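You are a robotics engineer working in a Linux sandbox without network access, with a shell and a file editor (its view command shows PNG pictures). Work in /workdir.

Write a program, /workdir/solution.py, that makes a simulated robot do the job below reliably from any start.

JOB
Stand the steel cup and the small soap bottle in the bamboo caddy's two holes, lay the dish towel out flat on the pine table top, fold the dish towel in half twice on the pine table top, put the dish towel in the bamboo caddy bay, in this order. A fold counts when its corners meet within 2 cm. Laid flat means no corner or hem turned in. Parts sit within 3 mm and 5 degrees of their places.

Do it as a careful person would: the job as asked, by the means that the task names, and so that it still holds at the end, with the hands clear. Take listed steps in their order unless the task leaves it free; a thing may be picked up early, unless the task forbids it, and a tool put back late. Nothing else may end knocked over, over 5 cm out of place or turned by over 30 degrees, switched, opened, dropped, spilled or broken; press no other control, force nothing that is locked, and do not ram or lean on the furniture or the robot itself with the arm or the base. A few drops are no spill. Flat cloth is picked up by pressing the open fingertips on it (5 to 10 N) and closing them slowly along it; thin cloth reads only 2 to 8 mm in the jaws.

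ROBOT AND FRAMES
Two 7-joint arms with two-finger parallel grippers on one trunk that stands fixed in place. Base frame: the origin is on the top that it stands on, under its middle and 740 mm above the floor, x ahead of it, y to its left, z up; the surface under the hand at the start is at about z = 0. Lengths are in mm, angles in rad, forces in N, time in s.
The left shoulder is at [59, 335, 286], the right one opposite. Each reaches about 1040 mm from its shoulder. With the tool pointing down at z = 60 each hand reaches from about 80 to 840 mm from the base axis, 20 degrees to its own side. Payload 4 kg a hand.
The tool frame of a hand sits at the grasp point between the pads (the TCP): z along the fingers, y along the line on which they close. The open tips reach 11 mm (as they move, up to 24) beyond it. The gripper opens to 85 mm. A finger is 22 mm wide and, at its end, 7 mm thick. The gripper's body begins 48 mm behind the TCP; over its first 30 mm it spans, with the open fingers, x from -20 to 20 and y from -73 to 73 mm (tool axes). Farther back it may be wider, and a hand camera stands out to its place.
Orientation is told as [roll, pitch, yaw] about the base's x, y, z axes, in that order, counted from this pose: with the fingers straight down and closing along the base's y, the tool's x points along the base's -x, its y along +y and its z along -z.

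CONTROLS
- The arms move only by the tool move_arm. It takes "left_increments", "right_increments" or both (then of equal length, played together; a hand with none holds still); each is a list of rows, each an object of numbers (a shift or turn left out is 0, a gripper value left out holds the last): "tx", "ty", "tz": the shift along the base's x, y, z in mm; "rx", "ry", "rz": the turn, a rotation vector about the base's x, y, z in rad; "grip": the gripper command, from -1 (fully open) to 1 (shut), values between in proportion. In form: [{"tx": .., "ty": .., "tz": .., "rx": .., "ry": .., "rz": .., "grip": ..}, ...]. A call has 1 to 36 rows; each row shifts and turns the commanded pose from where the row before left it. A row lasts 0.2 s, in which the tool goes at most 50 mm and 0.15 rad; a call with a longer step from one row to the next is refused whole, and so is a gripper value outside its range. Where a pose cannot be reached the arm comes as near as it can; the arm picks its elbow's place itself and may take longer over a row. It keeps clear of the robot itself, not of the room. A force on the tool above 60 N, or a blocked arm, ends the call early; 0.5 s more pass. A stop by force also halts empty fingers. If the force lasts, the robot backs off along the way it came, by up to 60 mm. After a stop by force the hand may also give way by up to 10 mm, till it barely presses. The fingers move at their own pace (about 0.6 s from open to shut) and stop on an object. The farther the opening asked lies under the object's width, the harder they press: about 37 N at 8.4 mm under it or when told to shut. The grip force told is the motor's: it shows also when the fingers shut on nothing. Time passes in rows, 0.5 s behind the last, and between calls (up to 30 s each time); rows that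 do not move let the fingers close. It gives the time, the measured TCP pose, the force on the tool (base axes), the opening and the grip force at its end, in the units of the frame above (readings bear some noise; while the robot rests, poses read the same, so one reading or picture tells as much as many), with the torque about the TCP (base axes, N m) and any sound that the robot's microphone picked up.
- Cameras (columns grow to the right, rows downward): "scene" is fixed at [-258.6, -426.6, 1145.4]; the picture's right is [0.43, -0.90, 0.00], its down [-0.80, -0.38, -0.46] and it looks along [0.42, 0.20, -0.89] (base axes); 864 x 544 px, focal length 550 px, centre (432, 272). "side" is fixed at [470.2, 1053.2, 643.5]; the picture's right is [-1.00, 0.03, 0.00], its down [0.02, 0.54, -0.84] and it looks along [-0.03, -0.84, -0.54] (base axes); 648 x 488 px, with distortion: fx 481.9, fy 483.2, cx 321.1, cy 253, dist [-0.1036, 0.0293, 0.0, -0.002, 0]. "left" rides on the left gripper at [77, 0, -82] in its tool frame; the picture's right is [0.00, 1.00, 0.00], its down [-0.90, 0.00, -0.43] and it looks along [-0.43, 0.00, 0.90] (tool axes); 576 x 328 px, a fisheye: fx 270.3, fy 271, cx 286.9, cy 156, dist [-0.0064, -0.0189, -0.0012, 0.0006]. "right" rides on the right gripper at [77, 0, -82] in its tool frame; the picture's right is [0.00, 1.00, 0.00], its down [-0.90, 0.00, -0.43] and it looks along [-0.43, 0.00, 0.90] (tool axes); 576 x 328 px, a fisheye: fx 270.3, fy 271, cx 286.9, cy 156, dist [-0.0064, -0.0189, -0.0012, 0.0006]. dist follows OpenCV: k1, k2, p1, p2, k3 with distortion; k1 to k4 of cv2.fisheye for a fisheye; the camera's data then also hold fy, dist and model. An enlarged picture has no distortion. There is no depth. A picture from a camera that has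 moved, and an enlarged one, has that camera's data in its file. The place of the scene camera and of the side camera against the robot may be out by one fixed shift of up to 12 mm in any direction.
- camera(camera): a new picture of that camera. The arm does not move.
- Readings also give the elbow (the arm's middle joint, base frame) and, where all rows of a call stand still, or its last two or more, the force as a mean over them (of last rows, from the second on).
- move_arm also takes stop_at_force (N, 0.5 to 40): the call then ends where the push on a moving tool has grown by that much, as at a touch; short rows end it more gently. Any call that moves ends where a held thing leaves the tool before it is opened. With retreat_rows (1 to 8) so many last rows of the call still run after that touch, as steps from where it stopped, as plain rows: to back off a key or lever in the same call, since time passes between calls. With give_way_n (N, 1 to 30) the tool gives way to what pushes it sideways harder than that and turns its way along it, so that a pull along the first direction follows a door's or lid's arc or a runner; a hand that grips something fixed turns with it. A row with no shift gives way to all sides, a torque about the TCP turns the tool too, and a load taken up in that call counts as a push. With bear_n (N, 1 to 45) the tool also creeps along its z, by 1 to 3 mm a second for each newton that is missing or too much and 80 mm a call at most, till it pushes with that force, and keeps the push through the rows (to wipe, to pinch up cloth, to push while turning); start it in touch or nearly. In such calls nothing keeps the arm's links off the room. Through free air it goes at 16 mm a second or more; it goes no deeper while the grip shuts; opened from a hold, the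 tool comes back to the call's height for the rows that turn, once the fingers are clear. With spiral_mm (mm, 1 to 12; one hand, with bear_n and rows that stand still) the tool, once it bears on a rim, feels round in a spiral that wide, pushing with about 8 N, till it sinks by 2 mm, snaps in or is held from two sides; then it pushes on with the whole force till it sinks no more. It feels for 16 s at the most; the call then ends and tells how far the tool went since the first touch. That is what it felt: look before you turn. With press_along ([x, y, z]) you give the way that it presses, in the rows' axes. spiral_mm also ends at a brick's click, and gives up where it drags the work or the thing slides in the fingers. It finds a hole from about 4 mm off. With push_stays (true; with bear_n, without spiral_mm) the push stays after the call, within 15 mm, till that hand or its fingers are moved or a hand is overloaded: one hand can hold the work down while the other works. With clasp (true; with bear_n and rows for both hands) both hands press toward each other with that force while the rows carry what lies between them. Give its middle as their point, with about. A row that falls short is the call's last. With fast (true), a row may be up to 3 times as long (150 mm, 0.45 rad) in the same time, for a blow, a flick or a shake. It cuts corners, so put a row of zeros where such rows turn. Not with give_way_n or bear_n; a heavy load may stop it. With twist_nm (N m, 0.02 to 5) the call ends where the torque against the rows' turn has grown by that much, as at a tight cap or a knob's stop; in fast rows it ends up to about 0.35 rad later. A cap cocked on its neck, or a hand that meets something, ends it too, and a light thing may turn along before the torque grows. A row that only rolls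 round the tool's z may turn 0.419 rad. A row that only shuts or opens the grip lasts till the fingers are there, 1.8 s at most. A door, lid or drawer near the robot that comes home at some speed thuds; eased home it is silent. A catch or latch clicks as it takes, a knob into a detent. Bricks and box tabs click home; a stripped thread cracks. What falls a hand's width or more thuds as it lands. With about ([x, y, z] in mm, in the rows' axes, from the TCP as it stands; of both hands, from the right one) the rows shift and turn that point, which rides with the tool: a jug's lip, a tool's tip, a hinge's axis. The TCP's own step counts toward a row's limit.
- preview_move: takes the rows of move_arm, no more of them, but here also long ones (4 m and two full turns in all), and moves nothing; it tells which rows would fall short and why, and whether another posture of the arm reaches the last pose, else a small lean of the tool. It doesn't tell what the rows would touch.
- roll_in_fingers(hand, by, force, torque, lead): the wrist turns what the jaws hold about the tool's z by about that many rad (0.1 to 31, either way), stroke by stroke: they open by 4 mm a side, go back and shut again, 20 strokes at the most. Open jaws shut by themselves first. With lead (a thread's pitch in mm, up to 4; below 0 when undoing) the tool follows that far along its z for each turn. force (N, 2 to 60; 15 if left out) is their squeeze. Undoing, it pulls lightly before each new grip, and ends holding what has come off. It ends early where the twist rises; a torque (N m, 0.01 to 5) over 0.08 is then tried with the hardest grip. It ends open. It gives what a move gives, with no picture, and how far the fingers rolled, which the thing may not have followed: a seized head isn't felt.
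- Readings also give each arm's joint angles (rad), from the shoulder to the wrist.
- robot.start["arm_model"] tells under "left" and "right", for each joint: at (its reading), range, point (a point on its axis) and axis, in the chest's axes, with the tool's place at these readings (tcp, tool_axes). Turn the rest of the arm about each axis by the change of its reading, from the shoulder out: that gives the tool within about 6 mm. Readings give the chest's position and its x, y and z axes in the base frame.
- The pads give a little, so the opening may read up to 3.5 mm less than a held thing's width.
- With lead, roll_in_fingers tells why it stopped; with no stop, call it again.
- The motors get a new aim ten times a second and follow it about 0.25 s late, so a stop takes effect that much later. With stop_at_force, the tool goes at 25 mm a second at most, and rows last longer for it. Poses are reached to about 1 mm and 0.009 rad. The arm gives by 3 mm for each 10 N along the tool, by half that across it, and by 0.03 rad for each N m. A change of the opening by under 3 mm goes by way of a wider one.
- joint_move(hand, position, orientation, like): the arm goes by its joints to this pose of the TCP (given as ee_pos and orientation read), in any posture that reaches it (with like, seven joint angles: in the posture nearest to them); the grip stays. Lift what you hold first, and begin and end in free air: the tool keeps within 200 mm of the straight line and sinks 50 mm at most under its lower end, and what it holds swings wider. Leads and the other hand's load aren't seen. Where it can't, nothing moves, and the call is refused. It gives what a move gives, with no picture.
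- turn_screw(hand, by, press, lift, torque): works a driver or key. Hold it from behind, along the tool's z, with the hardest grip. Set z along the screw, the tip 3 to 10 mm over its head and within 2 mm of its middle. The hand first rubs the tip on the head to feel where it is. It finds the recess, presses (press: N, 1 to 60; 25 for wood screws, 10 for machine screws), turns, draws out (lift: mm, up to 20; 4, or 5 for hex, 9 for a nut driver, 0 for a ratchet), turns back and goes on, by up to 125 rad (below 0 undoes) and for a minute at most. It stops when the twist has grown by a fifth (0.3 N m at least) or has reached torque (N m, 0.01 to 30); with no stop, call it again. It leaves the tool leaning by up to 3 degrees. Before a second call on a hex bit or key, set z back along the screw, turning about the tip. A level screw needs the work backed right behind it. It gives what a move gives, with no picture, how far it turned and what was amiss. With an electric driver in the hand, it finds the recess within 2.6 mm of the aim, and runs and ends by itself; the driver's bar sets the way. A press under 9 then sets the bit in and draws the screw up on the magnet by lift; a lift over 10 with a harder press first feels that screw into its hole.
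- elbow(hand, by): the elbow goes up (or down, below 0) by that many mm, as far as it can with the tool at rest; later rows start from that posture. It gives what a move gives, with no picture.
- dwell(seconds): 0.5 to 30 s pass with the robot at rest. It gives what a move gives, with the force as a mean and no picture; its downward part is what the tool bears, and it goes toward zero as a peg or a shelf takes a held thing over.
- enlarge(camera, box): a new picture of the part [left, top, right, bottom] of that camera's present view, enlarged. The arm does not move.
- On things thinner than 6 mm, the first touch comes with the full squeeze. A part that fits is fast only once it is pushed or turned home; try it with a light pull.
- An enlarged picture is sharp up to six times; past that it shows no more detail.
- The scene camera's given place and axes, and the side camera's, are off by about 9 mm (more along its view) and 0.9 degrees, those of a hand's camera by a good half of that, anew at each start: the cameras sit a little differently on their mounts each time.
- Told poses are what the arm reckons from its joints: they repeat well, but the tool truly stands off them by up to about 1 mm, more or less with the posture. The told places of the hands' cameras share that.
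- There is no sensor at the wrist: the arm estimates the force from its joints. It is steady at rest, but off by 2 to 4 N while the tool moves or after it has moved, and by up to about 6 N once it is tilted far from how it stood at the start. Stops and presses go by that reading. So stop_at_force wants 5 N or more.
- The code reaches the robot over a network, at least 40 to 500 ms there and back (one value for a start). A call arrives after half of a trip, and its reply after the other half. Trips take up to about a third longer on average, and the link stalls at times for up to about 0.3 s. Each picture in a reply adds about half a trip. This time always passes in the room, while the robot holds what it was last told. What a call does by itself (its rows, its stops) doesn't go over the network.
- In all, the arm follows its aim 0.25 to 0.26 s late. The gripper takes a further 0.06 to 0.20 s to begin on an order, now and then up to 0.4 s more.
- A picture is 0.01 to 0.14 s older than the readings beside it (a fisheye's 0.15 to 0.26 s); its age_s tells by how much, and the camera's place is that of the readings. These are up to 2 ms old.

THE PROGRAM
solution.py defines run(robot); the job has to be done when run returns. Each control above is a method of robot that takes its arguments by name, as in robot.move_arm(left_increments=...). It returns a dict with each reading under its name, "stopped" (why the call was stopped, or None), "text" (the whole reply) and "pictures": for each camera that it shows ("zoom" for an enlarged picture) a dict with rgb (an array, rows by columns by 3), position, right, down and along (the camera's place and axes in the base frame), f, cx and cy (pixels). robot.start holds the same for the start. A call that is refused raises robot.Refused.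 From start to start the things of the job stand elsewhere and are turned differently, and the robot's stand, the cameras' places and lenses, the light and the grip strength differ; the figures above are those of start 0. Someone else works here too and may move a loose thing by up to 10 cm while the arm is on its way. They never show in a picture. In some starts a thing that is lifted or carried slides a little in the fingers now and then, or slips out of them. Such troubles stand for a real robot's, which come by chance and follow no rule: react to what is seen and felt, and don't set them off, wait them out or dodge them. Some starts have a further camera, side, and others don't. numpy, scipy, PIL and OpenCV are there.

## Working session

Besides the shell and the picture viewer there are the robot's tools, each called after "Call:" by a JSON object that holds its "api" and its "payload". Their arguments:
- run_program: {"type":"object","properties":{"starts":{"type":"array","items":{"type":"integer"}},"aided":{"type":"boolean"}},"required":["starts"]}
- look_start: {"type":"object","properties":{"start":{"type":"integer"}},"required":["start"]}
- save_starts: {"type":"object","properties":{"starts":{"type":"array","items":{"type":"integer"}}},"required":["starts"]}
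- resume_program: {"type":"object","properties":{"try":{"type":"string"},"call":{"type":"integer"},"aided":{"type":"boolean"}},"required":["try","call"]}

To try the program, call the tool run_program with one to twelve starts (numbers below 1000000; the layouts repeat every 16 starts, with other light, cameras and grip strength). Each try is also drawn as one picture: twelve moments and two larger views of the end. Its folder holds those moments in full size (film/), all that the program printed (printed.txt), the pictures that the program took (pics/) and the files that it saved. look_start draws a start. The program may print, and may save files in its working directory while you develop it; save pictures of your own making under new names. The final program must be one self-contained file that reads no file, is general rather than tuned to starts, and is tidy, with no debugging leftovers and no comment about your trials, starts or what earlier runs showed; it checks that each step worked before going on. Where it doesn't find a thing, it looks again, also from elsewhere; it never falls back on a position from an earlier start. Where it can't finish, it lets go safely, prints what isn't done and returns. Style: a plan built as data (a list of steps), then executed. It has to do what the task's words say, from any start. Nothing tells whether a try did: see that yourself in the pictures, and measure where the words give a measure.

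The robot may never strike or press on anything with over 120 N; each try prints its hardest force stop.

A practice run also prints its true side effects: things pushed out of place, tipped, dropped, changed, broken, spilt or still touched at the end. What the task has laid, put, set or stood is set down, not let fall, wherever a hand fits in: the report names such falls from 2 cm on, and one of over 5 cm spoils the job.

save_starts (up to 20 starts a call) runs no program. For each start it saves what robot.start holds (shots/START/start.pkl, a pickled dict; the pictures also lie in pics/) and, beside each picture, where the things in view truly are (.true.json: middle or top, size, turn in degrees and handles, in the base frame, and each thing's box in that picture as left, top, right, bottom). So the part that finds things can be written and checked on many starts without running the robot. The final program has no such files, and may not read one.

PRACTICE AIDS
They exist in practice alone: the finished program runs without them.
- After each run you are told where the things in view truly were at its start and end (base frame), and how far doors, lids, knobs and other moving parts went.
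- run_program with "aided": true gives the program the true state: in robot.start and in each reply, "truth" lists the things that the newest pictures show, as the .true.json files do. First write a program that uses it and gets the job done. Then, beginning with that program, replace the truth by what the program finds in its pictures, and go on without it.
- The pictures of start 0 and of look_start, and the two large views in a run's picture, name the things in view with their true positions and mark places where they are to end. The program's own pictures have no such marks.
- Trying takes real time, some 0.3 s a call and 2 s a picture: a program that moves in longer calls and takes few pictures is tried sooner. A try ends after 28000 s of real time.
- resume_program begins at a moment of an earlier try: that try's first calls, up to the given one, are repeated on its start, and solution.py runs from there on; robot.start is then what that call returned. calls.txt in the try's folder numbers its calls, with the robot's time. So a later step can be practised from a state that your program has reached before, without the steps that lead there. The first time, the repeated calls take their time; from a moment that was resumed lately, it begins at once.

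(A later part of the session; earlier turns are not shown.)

View /workdir/tmp/a.png

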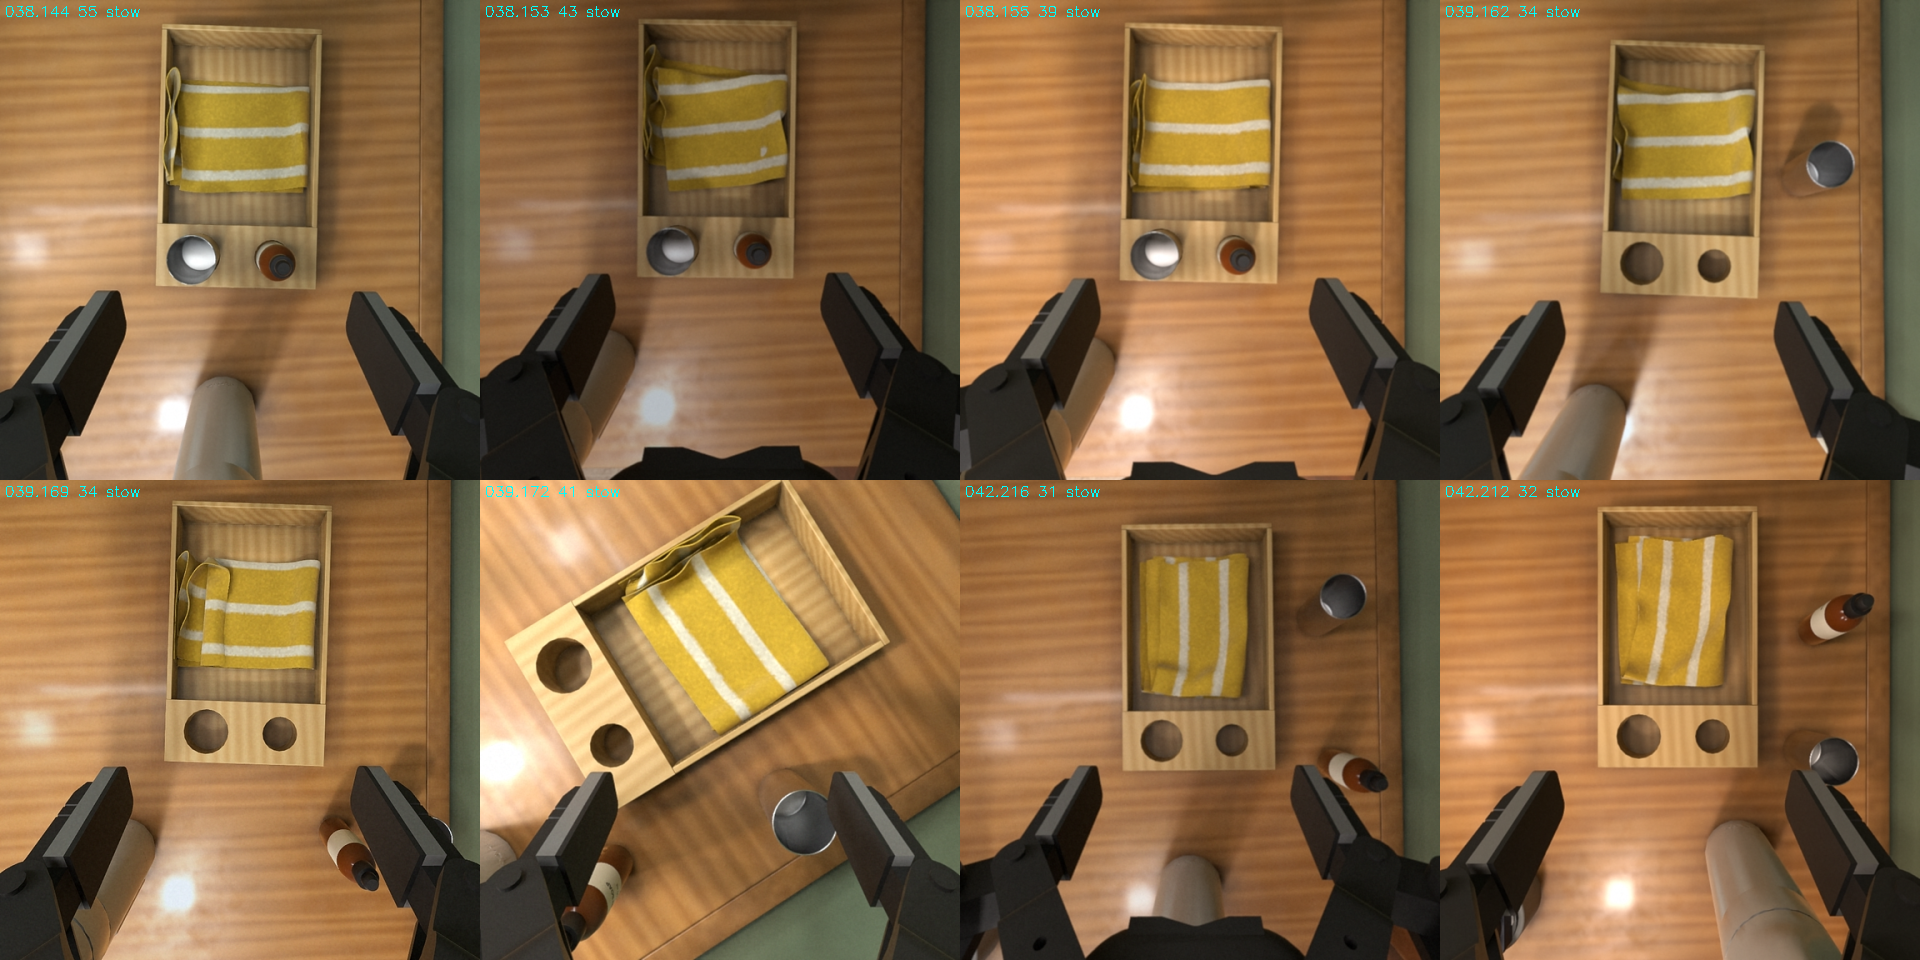

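```bash
cd /workdir && grep -hE "^(== )?(fold1|fold2|turn[a-z]*) " runs/043_start2{24,26,27,33,34,38}/notes.txt | sed -E 's/^(== )?([a-z0-9]+) #([0-9]+) .* top ([0-9]+) P .* ALL ([0-9]+)(.*)/\2 top\4 ALL\5\6/'; cat dev/p1_motion.py
```

```text
fold1 top16 ALL418 A0.52 box[419. 154.]
fold2 top25 ALL30 A0.26 box[208. 154.]
turned top22 ALL26 A0.26 box[210. 153.]
fold1 top19 ALL420 A0.53 box[425. 153.]
fold2 top29 ALL16 A0.27 box[213. 156.]
turned top28 ALL16 A0.26 box[218. 153.]
fold1 top19 ALL417 A0.53 box[425. 154.]
fold2 top28 ALL21 A0.27 box[213. 154.]
turned top28 ALL20 A0.27 box[216. 153.]
fold1 top16 ALL419 A0.51 box[420. 151.]
fold2 top25 ALL18 A0.25 box[209. 150.]
turned top25 ALL18 A0.26 box[212. 149.]
fold1 top14 ALL420 A0.53 box[423. 154.]
fold2 top21 ALL18 A0.26 box[209. 153.]
turned top19 ALL17 A0.26 box[209. 150.]
fold1 top17 ALL414 A0.51 box[418. 154.]
fold2 top32 ALL21 A0.26 box[212. 155.]
turned top27 ALL21 A0.26 box[214. 152.]
# ---------------------------------------------------------------- the arms and the room

FULL_GAP = 85.0
MOST_TWIST = 1.9
ARM_BALLS, CAREFUL_ROWS = 8, 7
STILL = {"tx": 0.0}
JOINT_MARGINS = np.array([0.25, 0.25, 0.25, 0.04, 0.25, 0.2, 0.25])
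HAND_BALLS = np.array([
    [0, 0, -68, 36], [0, 0, -110, 42], [0, 0, -160, 48], [0, 0, -215, 48], [0, 0, -265, 48],
    [77, 0, -86, 22], [45, 0, -115, 22], [55, 25, -165, 26], [55, -25, -165, 26],
    [0, -14, -40, 17], [0, 14, -40, 17], [0, -4, 6, 11], [0, 4, 6, 11]], float)
NO_LOAD = HAND_BALLS[0]
FINGER_SIDES = np.r_[np.zeros(len(HAND_BALLS) - 3), -1, 1, -1, 1]
MAST_BALLS = np.array([[-0.27 * max(z - 130, 0), 0, z, 45] for z in range(40, 760, 70)]
                      + [[-113, 0, 830, 75]], float)


class Chain:
    """The kinematics of one arm, for many postures at once."""

    def __init__(self, model, chest):
        self.zero = np.array(model["at"])
        self.low, self.high = np.array(model["range"]).T
        self.points = np.array(model["point"]) + chest
        self.axes = unit(model["axis"])
        self.skew = np.cross(np.eye(3), self.axes[:, None, :])
        self.tcp = np.array(model["tcp"]) + chest
        self.tool = Rotation.from_matrix(np.array(model["tool_axes"]).T).as_matrix()
        self.load = NO_LOAD

    def forward(self, q):
        change = (q - self.zero)[..., None, None]
        local = np.eye(3) + np.sin(change) * self.skew + (1 - np.cos(change)) * (self.skew @ self.skew)
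        R, shift = np.tile(np.eye(3), (len(q), 1, 1)), np.zeros((len(q), 3))
        points, axes = np.empty((2, len(q), 7, 3))
        for j, point in enumerate(self.points):
            points[:, j], axes[:, j] = R @ point + shift, R @ self.axes[j]
            R = R @ local[:, j]
            shift = points[:, j] - R @ point
        return points, axes, R @ self.tcp + shift, R @ self.tool

    def solve(self, q, pose, rounds):
        """Least-norm steps toward a pose, as the arm takes them; gives postures and misses in mm."""
        for k in range(rounds + 1):
            points, axes, tcp, R = self.forward(q)
            error = np.hstack([(pose.p - tcp) / 1000, turn_between(R, pose.R)])
            if k == rounds:
                break
            J = np.concatenate([np.cross(axes, tcp[:, None] - points) / 1000, axes], axis=2)
            gram = np.swapaxes(J, 1, 2) @ J + 2e-4 * np.eye(6)
            step = (J @ np.linalg.solve(gram, error[..., None]))[..., 0]
            q = q + step / np.maximum(1, np.abs(step).max(axis=1, keepdims=True) / 0.5)
        return q, np.linalg.norm(error * [1000, 1000, 1000, 200, 200, 200], axis=1)

    def postures(self, pose):
        """Postures that reach a pose, with the elbow swung from one side over the top to the other."""
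        shoulder, wrist = self.points[1], pose.p - dist(self.tcp, self.points[5]) * pose.R[:, 2]
        upper, fore = dist(self.points[3], shoulder), dist(self.points[5], self.points[3])
        line, span = unit(wrist - shoulder), dist(wrist, shoulder)
        along, top = (upper ** 2 - fore ** 2 + span ** 2) / (2 * span), unit(UP - line[2] * line)
        around = toward(np.linspace(-1.4, 1.4, 29)).T @ [top, np.cross(line, top)]
        elbows = shoulder + along * line + np.sqrt(max(upper ** 2 - along ** 2, 1)) * around
        q = np.tile([0, 0.6, 0, 1.5, 0, 1.0, 0], (len(elbows), 1))
        for j in range(7):
            points, axes, _, R = self.forward(q)
            have, want = ((points[:, 3] - shoulder, elbows - shoulder), (points[:, 5] - points[:, 3], wrist - points[:, 3]),
                          (R[..., 2], pose.R[:, 2]), (R[..., 0], pose.R[:, 0]))[j // 2]
            have, want = np.cross(axes[:, j], have), np.cross(axes[:, j], want)
            q[:, j] += np.arctan2((np.cross(have, want) * axes[:, j]).sum(axis=1), (have * want).sum(axis=1))
        q, miss = self.solve(q, pose, 4)
        q = wrap(np.r_[q[miss < 1], q[miss < 1] * [1, -1, 1, 1, 1, 1, 1] + [np.pi, 0, np.pi, 0, 0, 0, 0]])
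        return q[(self.slack(q) > 0) & (np.abs(q[:, 2]) < MOST_TWIST)]

    def slack(self, q):
        """How far the joints stay from where the arm begins to dodge their ends."""
        return (np.minimum(q - self.low, self.high - q) - JOINT_MARGINS).min(axis=1)

    def follow(self, q, poses):
        """The postures that the arm passes along poses (poses, postures, joints), and its worst misses."""
        trail, miss = [], 0
        for pose in poses:
            q, off = self.solve(q, pose, 2)
            trail.append(q)
            miss = np.maximum(miss, off)
        return np.array(trail), miss

    def balls(self, q, gap):
        """Balls that cover the arm and its load: middles (postures, balls, 3) and radii; the last four are the fingers."""
        points, _, tcp, R = self.forward(q)
        shoulder, elbow, wrist = points[:, 1], points[:, 3], points[:, 5]
        links = [shoulder + (elbow - shoulder) * k for k in (0.4, 0.6, 0.8, 1.0)]
        links += [elbow + (wrist - elbow) * k for k in (0.25, 0.5, 0.75, 1.0)]
        parts = np.r_[[self.load], HAND_BALLS]
        hand = parts[:, :3] + np.reshape(gap, (-1, 1, 1)) / 2 * FINGER_SIDES[:, None] * [0, 1, 0]
        middles = np.concatenate([np.stack(links, 1), tcp[:, None] + hand @ np.swapaxes(R, 1, 2)], axis=1)
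        return middles, np.r_[52, 52, 54, 58, 52, 48, 48, 54, parts[:, 3]]


@dataclass
class Room:
    """The two walls at the table, the wall cabinet with its lamp over it, and what stands on it."""
    back: float
    right: float
    things: dict = field(default_factory=dict)

    CABINET_DEPTH, CABINET_HEIGHT = 402.0, 676.0
    LAMP_FROM_WALL, LAMP_HALF, LAMP_HEIGHT = 360.0, 25.0, 660.0
    DOOR_FROM_CORNER, DOOR_FRAME = 630.0, 30.0

    def clearance(self, middles, radii, but=None):
        x, y, z = np.moveaxis(middles, -1, 0)
        under, before = self.CABINET_HEIGHT - z, self.back - self.CABINET_DEPTH - x
        beside, behind = y - self.right - self.DOOR_FRAME, x - self.back + self.DOOR_FROM_CORNER
        lamp = outside(self.LAMP_HEIGHT - z, np.abs(self.back - self.LAMP_FROM_WALL - x) - self.LAMP_HALF)
        gaps = [self.back - x, y - self.right, outside(under, before), outside(beside, behind), lamp]
        for middle, axis, half, rounding, top in (self.things[name] for name in self.things if name != but):
            off = middles[..., :2] - middle
            level = outside(np.abs(off @ axis) - half[0], np.abs(off @ across(axis)) - half[1]) - rounding
            gaps.append(outside(level, z - top))
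        free = np.min(gaps, axis=0) - radii
        free[:, :-4] = np.minimum(free[:, :-4], z[:, :-4] - radii[:-4])
        return free.min(axis=1)

    def put(self, name, middle, top, half=(0, 0), axis=(1, 0), rounding=0.0):
        self.things[name] = (np.array(middle[:2], float), np.array(axis, float), half, rounding, top)


def outside(a, b):
    """The signed distance from a corner whose faces lie at the signed distances a and b."""
    return np.hypot(np.maximum(a, 0), np.maximum(b, 0)) + np.minimum(np.maximum(a, b), 0)


def ball_gap(middles, radii, others, other_radii):
    apart = np.linalg.norm(middles[..., :, None, :] - others[..., None, :, :], axis=-1)
    return (apart - radii[:, None] - other_radii).min(axis=(-1, -2))


class Body:
    """Moves the two arms and keeps them clear of the room."""

    def __init__(self, robot):
        self.robot, self.state, self.room, self.target = robot, robot.start, None, None
        chest = np.array(robot.start["chest position"])
        self.chains = {hand: Chain(robot.start["arm_model"][hand], chest) for hand in HANDS}
        self.random = np.random.default_rng(0)

    def pose(self, hand):
        R = Rotation.from_euler("xyz", self.state[hand + "_orientation"]).as_matrix() @ np.diag([-1.0, 1, -1])
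        return Pose(np.array(self.state[hand + "_ee_pos"], float), R)

    def joints(self, hand):
        return np.array([self.state[hand + "_joint angles"]], float)

    def gap(self, hand):
        return self.state[hand + "_finger_gap"]

    def force(self, hand):
        return np.array(self.state[hand + "_wrist_force"], float)

    def call(self, control, **arguments):
        try:
            self.state = getattr(self.robot, control)(**arguments)
        except self.robot.Refused as refusal:
            raise Trouble(f"{control} was refused: {refusal}") from refusal
        return self.state["stopped"]

    def balls(self, hand):
        return self.chains[hand].balls(self.joints(hand), self.gap(hand))

    def clearance(self, hand, q, gap=None, alone=False):
        """How far an arm keeps from the room, the mast and, unless `alone`, the other arm and the thing it is after."""
        middles, radii = self.chains[hand].balls(q, self.gap(hand) if gap is None else gap)
        free = np.minimum(self.room.clearance(middles, radii, self.target if alone else None),
                          ball_gap(middles, radii, MAST_BALLS[:, :3], MAST_BALLS[:, 3]) - 10)
        if not alone:
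            free = np.minimum(free, ball_gap(middles, radii, *self.balls(other_hand(hand))) - 10)
        return free

    def gaps(self, hand, poses):
        gaps = [self.gap(hand)]
        for pose in poses:
            gaps.append(gaps[-1] if pose.gap is None else pose.gap)
        return np.array(gaps[1:], float)

    def rate(self, hand, q, path, later=()):
        """The merit of each posture for a path, and for poses to come `later`, when the other arm has moved.

        Below zero it will not do.
        """
        chain, poses = self.chains[hand], densify([*path, *later])
        trail, miss = chain.follow(q, poses)
        flat, gaps = trail.reshape(-1, 7), np.repeat(self.gaps(hand, poses), len(q))
        now = len(densify(path)) * len(q)
        free = self.clearance(hand, flat[:now], gaps[:now])
        if later:
            free = np.r_[free, self.clearance(hand, flat[now:], gaps[now:], alone=True)]
        points, _, tcp, _ = chain.forward(flat)
        own_side = SIDES[hand] * points[:, 3, 1] - np.minimum(SIDES[hand] * tcp[:, 1] - 120, 190)
        merit = np.min([free, own_side, 600 * chain.slack(flat)], axis=0).reshape(trail.shape[:2]).min(axis=0)
        return np.minimum(np.minimum(merit, 150 - 50 * miss), 40.0)

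    def best_posture(self, hand, path, later=()):
        q = self.chains[hand].postures(path[0])
        if not len(q):
            return -1000.0, None
        merit = self.rate(hand, q, path, later)
        best = np.argmax(merit - 2 * np.abs(q[:, 2]) - 2 * np.abs(q - self.joints(hand)).sum(axis=1))
        return float(merit[best]), q[best]

    def choose(self, hand, plans, enough=20.0):
        """Of plans (path, later poses, ...), the first that leaves enough room, or else the roomiest."""
        best = (0.0, None)
        for plan in plans:
            merit = self.best_posture(hand, *plan[:2])[0]
            if merit > best[0]:
                best = (merit, plan)
            if merit >= enough:
                break
        return best[1]

    def go_to_any(self, hand, poses):
        """Go to one of these poses, if possible to one of the first few by a straight move; False if to none."""
        poses = list(poses)
        for pose in poses[:32]:
            if self.can_glide(hand, [pose], (), 12.0):
                self.move({hand: [pose]}, rest=2)
                return True
        plan = self.choose(hand, (([pose], ()) for pose in poses))
        if plan:
            self.reach(hand, *plan)
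        return plan is not None

    def reach(self, hand, path, later=()):
        """Go through free air to the start of a path, in a posture that suits all of it."""
        merit, goal = self.best_posture(hand, path, later)
        if merit < 0:
            raise Trouble(f"the {hand} hand has no room at {np.round(path[0].p)}")
        if not self.can_glide(hand, path, later, min(merit, 20.0) - 3):
            self.swing(hand, goal)
        self.move({hand: path[:1]}, rest=2)

    def can_glide(self, hand, path, later, merit):
        """Whether a straight move of the tool is clear and leaves a posture that suits the path."""
        here, q = self.pose(hand), self.joints(hand)
        if np.linalg.norm(turn_between(here.R, path[0].R)) > 2.6:
            return False
        if self.rate(hand, q, [here, path[0]])[0] < max(min(merit, self.clearance(hand, q)[0] - 3), 0):
            return False
        q = self.chains[hand].follow(q, densify([here, path[0]]))[0][-1]
        return self.rate(hand, q, path, later)[0] >= max(merit, 0) and abs(q[0, 2]) < MOST_TWIST

    def swing(self, hand, goal):
        """Go by the joints to a posture; where the robot declines a way, try another."""
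        for attempt in range(6):
            try:
                for q in self.route(hand, self.joints(hand)[0], goal, detour=attempt > 0):
                    _, _, tcp, R = self.chains[hand].forward(q[None])
                    angles = Rotation.from_matrix(R[0] @ np.diag([-1.0, 1, -1])).as_euler("xyz")
                    stopped = self.call("joint_move", hand=hand, position=tcp[0].tolist(),
                                        orientation=angles.tolist(), like=q.tolist())
                    if stopped or np.abs(self.joints(hand) - q).max() > 0.35:
                        raise Trouble(f"the {hand} arm left its way: {stopped}")
                return
            except Trouble:
                if attempt == 5:
                    raise

    def route(self, hand, start, goal, detour):
        """Postures to pass on a clear way between two postures, the goal included."""
        chain, ends = self.chains[hand], np.array([start, goal])
        at_ends, lowest = self.clearance(hand, ends) - 3, min(*chain.forward(ends)[2][:, 2], 90.0) - 5

        def clear(a, b, margin, steps=12):
            trail = np.linspace(*np.broadcast_arrays(a, b), steps, axis=1).reshape(-1, 7)
            needed = np.minimum((at_ends + 12 * np.linalg.norm(trail[:, None] - ends, axis=-1)).min(axis=1), margin)
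            good = (self.clearance(hand, trail) >= needed) & (chain.forward(trail)[2][:, 2] >= lowest)
            return good.reshape(-1, steps).all(axis=1)

        if not detour and clear(ends[:1], ends[1:], 15, 24)[0]:
            return self.hops(chain, start, goal)
        for spread, count, margin in ((0.25, 100, 15), (0.5, 300, 15), (0.3, 300, 5), (0.7, 800, 5), (0.5, 800, 0)):
            vias = start + (goal - start) * self.random.random((count, 1)) + spread * self.random.normal(size=(count, 7))
            vias = np.clip(vias, chain.low + JOINT_MARGINS, chain.high - JOINT_MARGINS)
            vias = vias[clear(vias, vias, margin, 1)]
            firsts, lasts = (vias[clear(end, vias, margin)] for end in ends)
            ways = np.array([(start, a, b, goal) for a, b in product(firsts[:100], lasts[:100])]).reshape(-1, 4, 7)
            legs = np.linalg.norm(np.diff(ways, axis=1), axis=-1)
            ways = ways[np.argsort((legs + (legs > 0)).sum(axis=1))[:300]]
            for way in ways[clear(ways[:, 1], ways[:, 2], margin)]:
                if clear(way[:-1], way[1:], margin - 3, 30).all():
                    return [q for a, b in zip(way, way[1:]) if dist(a, b) for q in self.hops(chain, a, b)]
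        raise Trouble(f"the {hand} arm finds no clear way")

    @staticmethod
    def hops(chain, a, b):
        """Cuts a straight way of the joints into hops over which the tool strays little."""
        for count in range(1, 9):
            tcp = chain.forward(np.linspace(a, b, 2 * count + 1))[2]
            if np.linalg.norm(tcp[1::2] - (tcp[:-1:2] + tcp[2::2]) / 2, axis=1).max() < 45:
                break
        return list(np.linspace(a, b, count + 1)[1:])

    def lay_out(self, paths, stride=45.0, swing=0.14):
        """The poses of both hands, row by row, from where they stand."""
        poses = {hand: [self.pose(hand)] for hand in paths}
        for goals in zip(*paths.values()):
            count = max(steps_between(poses[hand][-1], goal, stride, swing) for hand, goal in zip(paths, goals))
            for hand, goal in zip(paths, goals):
                poses[hand] += blend(poses[hand][-1], goal, count)
        return poses

    def snag(self, hand, poses, leeway=5.0):
        """Why a hand cannot go along these poses, if there is a reason."""
        trail, miss = self.chains[hand].follow(self.joints(hand), poses)
        free = self.clearance(hand, trail[:, 0], self.gaps(hand, poses), alone=True)
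        if miss[0] > 8:
            return f"the {hand} hand would fall short"
        if free.min() < min(free[0], 0) - leeway:
            return f"the {hand} arm would touch something near {np.round(poses[np.argmin(free)].p)}"
        return None

    def objection(self, poses):
        """Why the hands should not go along these poses, if there is a reason."""
        balls = {hand: self.balls(hand) for hand in HANDS}
        for hand, way in poses.items():
            snag = self.snag(hand, way)
            if snag:
                return snag
            trail = self.chains[hand].follow(self.joints(hand), way)[0]
            balls[hand] = self.chains[hand].balls(trail[:, 0], self.gaps(hand, way))
        apart = ball_gap(*balls["left"], *balls["right"])
        return "the arms would meet" if apart.min() < min(apart[0], 8) - 4 else None

    def try_moves(self, ways, count=None, **options):
        """Leads each hand along the first `count` poses of the first of its ways that is clear; False if one has none."""
        paths = {hand: next((path for path in ways[hand] if not self.snag(hand, densify([self.pose(hand), *path]), 1.0)), None)
                 for hand in ways}
        if not all(paths.values()) or self.objection(self.lay_out(paths)):
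            return False
        self.move({hand: path[:count] for hand, path in paths.items()}, **options)
        return True

    def move_somehow(self, choices, count=None, **options):
        """Makes the first of these moves that can be made."""
        if not any(self.try_moves(ways, count, **options) for ways in choices):
            raise Trouble("the arms have no room to go on")

    def move(self, paths, stride=45.0, swing=0.14, rest=0, **options):
        """Lead one hand or both through poses; with options, tells why the move was stopped, if it was.

        Where an elbow has little room, the way is checked anew every few rows from where the arm has put it.
        """
        poses = self.lay_out(paths, stride, swing)
        while True:
            objection = self.objection(poses)
            if objection:
                raise Trouble(objection)
            count = len(next(iter(poses.values()))) - 1
            last = bool(options) or count <= CAREFUL_ROWS + 2 or not any(map(self.cramped, poses.items()))
            count = count if last else CAREFUL_ROWS
            stopped = self.play({hand: [row_between(a, b) for a, b in zip(way[:count], way[1:])] + [STILL] * rest * last
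                                 for hand, way in poses.items()}, **options)
            if options:
                return stopped
            if stopped:
                raise Trouble(stopped)
            for hand, way in poses.items():
                if dist(self.pose(hand).p, way[count].p) > 12:
                    raise Trouble(f"the {hand} hand fell short of {np.round(way[count].p)}")
            if last:
                return None
            poses = {hand: way[count:] for hand, way in poses.items()}

    def cramped(self, way):
        """Whether an arm's elbow comes near to the room, or its wrist so straight that the elbow's way is in doubt."""
        hand, poses = way
        trail = self.chains[hand].follow(self.joints(hand), poses)[0][:, 0]
        middles, radii = self.chains[hand].balls(trail, FULL_GAP)
        free = self.room.clearance(middles[:, :ARM_BALLS], radii[:ARM_BALLS])
        return (free < np.where(np.abs(trail[:, 5]).min() < 0.5, 70, 18)).any()

    def play(self, rows, **options):
        for first in range(0, len(next(iter(rows.values()))), 36):
            chunk = {hand + "_increments": r[first:first + 36] for hand, r in rows.items()}
            stopped = self.call("move_arm", **chunk, **options)
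            if stopped:
                return stopped
        return None

    def set_gap(self, hands, gap):
        self.play({hand: [{"grip": grip_for(gap)}] for hand in hands})


def row_between(a, b):
    row = dict(zip(("tx", "ty", "tz", "rx", "ry", "rz"), np.r_[b.p - a.p, turn_between(a.R, b.R)].tolist()))
    return row if b.gap is None else {**row, "grip": grip_for(b.gap)}


def tip_reach(gap):
    """How far the fingertips reach beyond the TCP."""
    return 11 + 13.5 * np.sqrt(1 - np.clip(gap / FULL_GAP, 0, 1) ** 2)


def grip_for(gap):
    return float(np.clip(1 - 2 * gap / FULL_GAP, -1, 1))


def other_hand(hand):
    return HANDS[1 - HANDS.index(hand)]
```

```bash
cd /workdir && cat dev/p0_head.py dev/p5_eyes.py dev/p6_vessel.py; cat tmp/m9.py
```

```text
"""Stow the cup and the soap bottle in the caddy, then spread, fold and stow the dish towel.

Lengths are in mm and angles in rad, in the robot's base frame.
"""
from dataclasses import dataclass, field
from itertools import combinations, product

import cv2
import numpy as np
from scipy import ndimage
from scipy.optimize import least_squares, minimize
from scipy.spatial.transform import Rotation

HANDS = ("left", "right")
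SIDES = {"left": 1.0, "right": -1.0}
UP, AHEAD, LEFT = np.array([0.0, 0.0, 1.0]), np.array([1.0, 0.0]), np.array([0.0, 1.0])


class Trouble(Exception):
    """A step did not work out."""


# ---------------------------------------------------------------- geometry

def unit(v):
    v = np.asarray(v, float)
    return v / np.maximum(np.linalg.norm(v, axis=-1, keepdims=True), 1e-9)


def dist(a, b):
    return float(np.linalg.norm(np.subtract(a, b)))


def at(xy, z):
    return np.array([xy[0], xy[1], z], float)


def bearing(v):
    return float(np.arctan2(v[1], v[0]))


def toward(angle):
    return np.array([np.cos(angle), np.sin(angle)])


def across(v):
    return np.array([-v[1], v[0]], float)


def wrap(angle):
    return (angle + np.pi) % (2 * np.pi) - np.pi


def turn(rotvec):
    return Rotation.from_rotvec(rotvec).as_matrix()


def turn_between(a, b):
    return Rotation.from_matrix(b @ np.swapaxes(a, -1, -2)).as_rotvec()


def grip_frame(heading, lean=0.0):
    """Fingers down, the camera's side at `heading`, the fingertips swung to that side by `lean`."""
    return turn(UP * heading) @ np.diag([1.0, -1.0, -1.0]) @ turn([0.0, lean, 0.0])


def tipped(frame, direction, angle):
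    """The frame with its fingertips swung by `angle` toward a level direction."""
    return turn(at(across(unit(direction)), 0) * -angle) @ frame


@dataclass
class Pose:
    p: np.ndarray
    R: np.ndarray
    gap: float = None

    def shifted(self, by, gap=None):
        return Pose(self.p + np.asarray(by, float), self.R, gap)

    def at_height(self, z, gap=None):
        return Pose(at(self.p, z), self.R, gap)


def steps_between(a, b, stride, swing):
    spin = np.linalg.norm(turn_between(a.R, b.R))
    return max(1, int(np.ceil(dist(a.p, b.p) / stride)), int(np.ceil(spin / swing)))


def blend(a, b, count):
    spin = turn_between(a.R, b.R)
    return [Pose(a.p + (b.p - a.p) * k / count, turn(spin * k / count) @ a.R, b.gap)
            for k in range(1, count + 1)]


def densify(path, stride=45.0, swing=0.2):
    dense = [path[0]]
    for a, b in zip(path, path[1:]):
        dense += blend(a, b, steps_between(a, b, stride, swing))
    return dense


# ---------------------------------------------------------------- looking

HEADINGS = (0.0, 0.5, -0.5, 1.0, -1.0, 1.5, -1.5, 2.0, -2.0)


class Eyes:
    """Takes pictures with the hands' cameras."""

    def __init__(self, body):
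        self.body = body
        self.offsets = {hand: [] for hand in HANDS}
        height, width = body.robot.start["pictures"]["left"]["rgb"].shape[:2]
        self.box = [(width - height) // 2, 0, (width + height) // 2, height]

    def picture(self, hand):
        body, offsets = self.body, self.offsets[hand]
        view = View(body.robot.enlarge(camera=hand, box=self.box)["pictures"]["zoom"], gap=body.gap(hand))
        if len(offsets) < 3 and view.gap > FULL_GAP - 2:
            offset = mount_offset(view)
            if offset is not None:
                offsets.append(offset)
        view.mount(self.offset(hand))
        return view

    def first_views(self):
        """The hands' wide pictures from the start."""
        for hand in HANDS:
            self.picture(hand)
        return [View(self.body.robot.start["pictures"][hand], self.offset(hand), self.body.gap(hand)) for hand in HANDS]

    def offset(self, hand):
        return np.median(self.offsets[hand], axis=0) if self.offsets[hand] else np.zeros(6)

    def look_round(self, hand, spot, height):
        """A picture from above, taken from the side that leaves the arm most at ease."""
        shoulder = self.body.chains[hand].points[1, :2]
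        headings = sorted(np.arange(-np.pi, np.pi, np.pi / 8),
                          key=lambda h: abs(dist(spot - (0.3 * height + 170) * toward(h), shoulder) - 430))
        return self.look(hand, spot, height, headings[:8])

    def look(self, hand, spot, height, headings=HEADINGS):
        """A picture from above, with the spot in the middle of what the fingers leave free."""
        def poses():
            for tilt, z in ((0.0, height), (-0.25, height), (0.25, height), (0.0, 0.8 * height)):
                for heading in headings:
                    R = grip_frame(heading, CAMERA_TILT + tilt)
                    camera = at(spot - z * np.tan(0.29 + tilt) * toward(heading), z)
                    yield Pose(camera - R @ CAMERA_PLACE, R, FULL_GAP)

        if not self.body.go_to_any(hand, poses()):
            raise Trouble(f"the {hand} hand cannot look at {np.round(spot)}")
        return self.picture(hand)


SEARCH_SPOTS = ((-330, 230), (-600, 130), (-120, 170), (-480, 330), (-330, 520), (-680, 260), (-330, 90))


class Site:
    """What is known of the room, the caddy and the vessels; SEARCH_SPOTS count from the room's corner."""

    def __init__(self, body, eyes):
        self.body, self.eyes = body, eyes
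        self.caddy, self.empty, self.views = None, [CUP, BOTTLE], []
        self.places, self.lost_near = {}, {}

    def survey(self):
        """Finds the walls, then the caddy and the vessels."""
        body = self.body
        if not self.views:
            self.views = [(view, 4) for view in self.eyes.first_views()]
        self.views.append((View(body.robot.camera(camera="scene")["pictures"]["scene"]), 0.4))
        walls = find_walls(self.views)
        if None in walls:
            raise Trouble("the walls behind the table do not show")
        body.room = Room(walls[0] - 12, walls[1] + 15)
        for hand, chain in body.chains.items():
            body.room.put(hand + " pillar", chain.points[1], chain.points[1, 2] + 55, rounding=50)
        views = self.search(lambda: self.caddy and len(self.places) == 2)
        walls = find_walls(self.views + [(view, 8) for view in views])
        body.room.back, body.room.right = walls[0] - 8, walls[1] + 8
        self.inspect_caddy()

    def search(self, found, near=()):
        """Looks from place after place for the caddy and for the vessels that are missing, till `found()`."""
        room, views = self.body.room, []
        for spot in [*near, *(np.add(spot, (room.back, room.right)) for spot in SEARCH_SPOTS)]:
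            try:
                views.append(self.eyes.look_round("right", spot, 360))
            except Trouble:
                continue
            for vessel in self.empty:
                place = None if vessel in self.places else find_vessel(views[-1], vessel, room)
                if place is not None:
                    self.note_vessel(vessel, place)
            if not self.caddy:
                self.note_caddy(find_caddy(views))
            if found():
                return views
        missing = [vessel.name for vessel in self.empty if vessel not in self.places] + ["caddy"] * (not self.caddy)
        raise Trouble("not found: " + ", ".join(missing))

    def note_vessel(self, vessel, place, foot=0.0):
        if place is None:
            self.lost_near[vessel] = self.places.pop(vessel)
        else:
            self.places[vessel] = place
            self.body.room.put(vessel.name, place, foot + vessel.height, rounding=vessel.radius)

    def note_caddy(self, caddy):
        if caddy:
            self.caddy = caddy
            self.body.room.put("caddy", caddy.middle, CADDY_TOP, CADDY_HALF, toward(caddy.yaw))
            for vessel in {CUP, BOTTLE} - set(self.empty):
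                self.note_vessel(vessel, caddy.place(vessel.hole), CADDY_FLOOR)

    def locate(self, vessel):
        if vessel not in self.places:
            self.search(lambda: vessel in self.places, [self.lost_near[vessel]])
            self.inspect_caddy()
        return self.places[vessel]

    def confirm_in_hole(self, vessel):
        """Looks whether a vessel stands in its hole."""
        self.empty.remove(vessel)
        self.note_caddy(self.caddy)
        try:
            view, hole = self.inspect_caddy(), self.caddy.place(vessel.hole)
            seen = fit_vessel(view, vessel, hole, 9, CADDY_FLOOR)
            note("confirm", vessel.name, seen is not None and seen - hole)  # dev
            if seen is None or dist(seen, hole) > 6:
                raise Trouble(f"the {vessel.name} is not in its hole")
        except Trouble:
            self.empty.append(vessel)
            self.note_vessel(vessel, None)
            raise

    def inspect_caddy(self):
        """Takes the caddy's exact place afresh; gives the picture that shows it."""
        for local, height in (((-110, 0), 280), ((-40, 0), 380), ((-100, 0), 330), ((40, 0), 400)):
            view = self.eyes.look_round("right", self.caddy.place(local), height)
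            caddy = fit_caddy(view, self.caddy, self.empty)
            if not caddy:
                self.note_caddy(find_caddy([view], None if len(self.empty) == 2 else self.caddy.yaw))
                caddy = fit_caddy(view, self.caddy, self.empty)
            if caddy:
                self.note_caddy(caddy)
                return view
        raise Trouble("the caddy's edges do not show")
# ---------------------------------------------------------------- standing the cup and the bottle in the caddy

LOW_CARRY, SWUNG_CARRY, HIGH_CARRY, HOVER = 58.0, 74.0, 140.0, 38.0
LEANS = (0.0, 0.3, -0.3, 0.6, 0.9, -0.6)


@dataclass
class Hold:
    """How the hand stands to an upright vessel."""
    vessel: Vessel
    heading: float
    lean: float

    def pose(self, xy, foot, gap=None):
        return Pose(at(xy, foot + self.vessel.grip_height), grip_frame(self.heading, self.lean), gap)

    def over(self, xy, foot=0.0, gap=None):
        return self.pose(xy, foot + self.vessel.height - self.vessel.grip_height + HOVER, gap)

    def taking(self, xy, height=SWUNG_CARRY):
        return [self.over(xy, 0, FULL_GAP), self.pose(xy, 0), self.pose(xy, height, 0)]

    def placing(self, xy, height=SWUNG_CARRY):
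        return [self.pose(xy, height, 0), self.pose(xy, CADDY_FLOOR),
                self.pose(xy, CADDY_FLOOR, 2 * self.vessel.radius + 16), self.over(xy, CADDY_FLOOR)]

    def load(self):
        """A ball round the vessel's lower part, in the tool's frame."""
        return np.r_[-(self.vessel.grip_height - 20) * grip_frame(0, self.lean)[2], self.vessel.radius + 7]


class Porter:
    """Stands the vessels in their holes."""

    def __init__(self, site):
        self.site, self.body, self.eyes, self.hand = site, site.body, site.eyes, "right"

    def merit(self, path):
        return self.body.best_posture(self.hand, path[:1], path[1:])[0]

    def holds(self, vessel, lean, path):
        """The few holds with which the arm has most room for a path, each with its merit."""
        holds = [Hold(vessel, heading, lean) for heading in np.arange(-np.pi, np.pi, np.pi / 12)]
        rated = [(self.merit(path(hold)), hold) for hold in holds]
        rated.sort(key=lambda entry: abs(entry[1].heading + 0.4) - min(entry[0], 18))
        return [entry for entry in rated[:6] if entry[0] > 2]

    def arc(self, start, end, vessel):
        """A pose between two others, on an arc round the shoulder; None if the vessel would not pass there."""
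        shoulder, between = self.body.chains[self.hand].points[1, :2], blend(start, end, 2)[0]
        radius = (dist(start.p[:2], shoulder) + dist(end.p[:2], shoulder)) / 2
        between.p[:2] = shoulder + radius * unit(between.p[:2] - shoulder)
        feet = np.array([[pose.p] for pose in densify([start, between, end], 15)])
        feet[..., 2] += vessel.radius - vessel.grip_height
        return between if self.body.room.clearance(feet, np.array([vessel.radius]), vessel.name).min() > 10 else None

    def plan(self, vessel, place, hole):
        """The holds at both ends and the level way between them; no way where the arm has to change its posture."""
        best = (0, None)
        for lean in LEANS:
            pairs = list(product(self.holds(vessel, lean, lambda hold: hold.taking(place)),
                                 self.holds(vessel, lean, lambda hold: hold.placing(hole))))
            pairs.sort(key=lambda pair: abs(pair[0][1].heading - pair[1][1].heading))
            for (first_merit, first), (last_merit, last) in pairs[:8]:
                options = [(min(first_merit, last_merit, 18) / 2, (first, [], last))]
                for height in (LOW_CARRY, HIGH_CARRY):
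                    taking, placing = first.taking(place, height), last.placing(hole, height)
                    between = self.arc(taking[-1], placing[0], vessel)
                    if between:
                        merit = self.merit([*taking, between, *placing])
                        options.append((merit, (first, [taking[-1], between, placing[0]], last)))
                        break
                best = max(best, *options, key=lambda option: option[0])
                if best[0] >= 12:
                    return best[1]
        if best[1] is None:
            raise Trouble(f"the {vessel.name} is out of reach")
        return best[1]

    def stand(self, vessel):
        """Takes a vessel to its hole and looks whether it stands in it."""
        body, site = self.body, self.site
        place, hole = site.locate(vessel), site.caddy.place(vessel.hole)
        body.target = vessel.name
        first, way, last = self.plan(vessel, place, hole)
        try:
            place = self.grasp(first, place, [*way, *last.placing(hole)] if way else first.taking(place)[2:])
            self.carry(first, way, last, hole)
            self.insert(last, hole)
        except Trouble:
            if self.holds_fast(vessel) and dist(body.pose(self.hand).p, first.pose(place, 0).p) > 8:
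                self.carry(last, [], first, place)
                body.move({self.hand: [first.pose(place, -8)]}, stride=5, stop_at_force=6)
            raise
        finally:
            self.let_go(first)
        site.confirm_in_hole(vessel)

    def holds_fast(self, vessel):
        return abs(self.body.gap(self.hand) - 2 * vessel.radius + 1) < 4

    def grasp(self, hold, place, later):
        """Grips the vessel after a close look at it; gives its exact place."""
        body, hand, vessel = self.body, self.hand, hold.vessel
        body.reach(hand, [hold.over(place, 0, FULL_GAP)], [hold.pose(place, 0), *later])
        seen = fit_vessel(self.eyes.picture(hand), vessel, place, 24)
        self.site.note_vessel(vessel, seen)
        if seen is None or dist(seen, place) > 9:
            raise Trouble(f"the {vessel.name} has moved")
        body.move({hand: [hold.over(seen)]})
        stopped = body.move({hand: [hold.pose(seen, 0)]}, stride=10, stop_at_force=8)
        self.site.note_vessel(vessel, None)
        if stopped:
            raise Trouble(f"the hand met something on its way down to the {vessel.name}")
        body.set_gap([hand], 0)
        if not self.holds_fast(vessel):
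            raise Trouble(f"the fingers missed the {vessel.name}")
        return seen

    def carry(self, first, way, last, goal):
        """Lifts the vessel and brings it over the goal, along the level way if there is one."""
        body, hand, vessel = self.body, self.hand, first.vessel
        body.move({hand: [body.pose(hand).at_height(way[0].p[2] if way else vessel.grip_height + SWUNG_CARRY)]}, stride=20)
        if way:
            body.move({hand: way[1:]}, stride=30)
        else:
            body.chains[hand].load = first.load()
            body.reach(hand, [last.pose(goal, SWUNG_CARRY)], [last.pose(goal, LOW_CARRY)])
            body.chains[hand].load = NO_LOAD
        body.move({hand: [last.pose(goal, LOW_CARRY)]}, stride=25, rest=1)
        if not self.holds_fast(vessel):
            raise Trouble(f"the {vessel.name} slipped out")

    def insert(self, hold, hole):
        """Lowers the vessel till it touches, and feels for the hole if it stands on the rim."""
        body, hand = self.body, self.hand

        def on_rim():
            return body.pose(hand).p[2] - hold.vessel.grip_height > CADDY_TOP - 12

        body.move({hand: [hold.pose(hole, -4)]}, stride=5, stop_at_force=6)
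        if on_rim():
            body.play({hand: [STILL] * 3}, bear_n=8, spiral_mm=7, press_along=[0, 0, -1])
            body.move({hand: [body.pose(hand).at_height(hold.vessel.grip_height - 4)]}, stride=5, stop_at_force=6)
        if on_rim():
            raise Trouble(f"the {hold.vessel.name} does not go into its hole")

    def let_go(self, hold):
        """Opens the fingers and lifts them clear of the vessel."""
        body, hand = self.body, self.hand
        body.chains[hand].load = NO_LOAD
        if body.gap(hand) < 2 * hold.vessel.radius + 10:
            body.set_gap([hand], 2 * hold.vessel.radius + 16)
        here = body.pose(hand)
        body.move({hand: [here.at_height(max(here.p[2], hold.over(here.p, CADDY_FLOOR).p[2]))]}, stride=20)
        body.set_gap([hand], FULL_GAP)
        body.target = None
exec(open('/workdir/dev/mock.py').read())
def note(*a):
    if str(a[0]).startswith('X st'): print(a[1:],end=' ')
def watch(*a): pass
class Rect(Cloth):
    def __init__(s,room,lo,hi,ax):
        s.grid=g=Grid((60,room.right),(room.back+12,room.right+1260),1.5); s.mask=((g.xy>lo)&(g.xy<hi)).all(-1); s.cover=s.mask.astype(np.float32); s.area=s.mask.sum()*2.25; s.share=s.area/411/291
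        s.white=s.cover*(np.abs((g.xy[...,ax]-lo[ax]-34+29.5)%59-29.5)<7).astype(np.float32); s.seen=np.ones_like(s.cover)
    def shift_to(s,*a,**k): return np.zeros(2)
_C=Cloth
for i,sg in product(map(int,sys.argv[1:]),(-1,1)):
    m=Mock(i); d,b,site=begin(m); fake(site); t=ClothHands(site); H=t.home; Cloth=lambda *a:None; site.inspect_caddy=lambda:site.eyes.look_round('right',site.caddy.place((-110,0)),280); Eyes.picture=lambda s,h:None
    site.empty=[]; site.note_caddy(site.caddy)
    def at_(lo,hi,ax):
        def sv():
            t.cloth=Rect(b.room,lo,hi,ax); sp=t.cloth.middle(); t.park('right'); t.eyes.look('left',sp,410); return t.cloth
        t.survey=sv
    F=Folder(t); W=Stower(t); print('layout',i,sg,H,end=' '); V['face']=sg
    for name,f,lo,hi,ax in (('2',F.twice,H+[125,-205],H+[275,205],0),('stow',W.stow,H+[125,0],H+[275,210],0)):
        at_(lo,hi,ax); t0=m.t; s0=m.swings; c0=time.time()
        try: r=f(); print(name,round(m.t-t0),m.swings-s0,f'cpu{time.time()-c0:.0f}',end=' | ',flush=True)
        except Trouble as e: print(name,"TROUBLE",e); break
    print()
```

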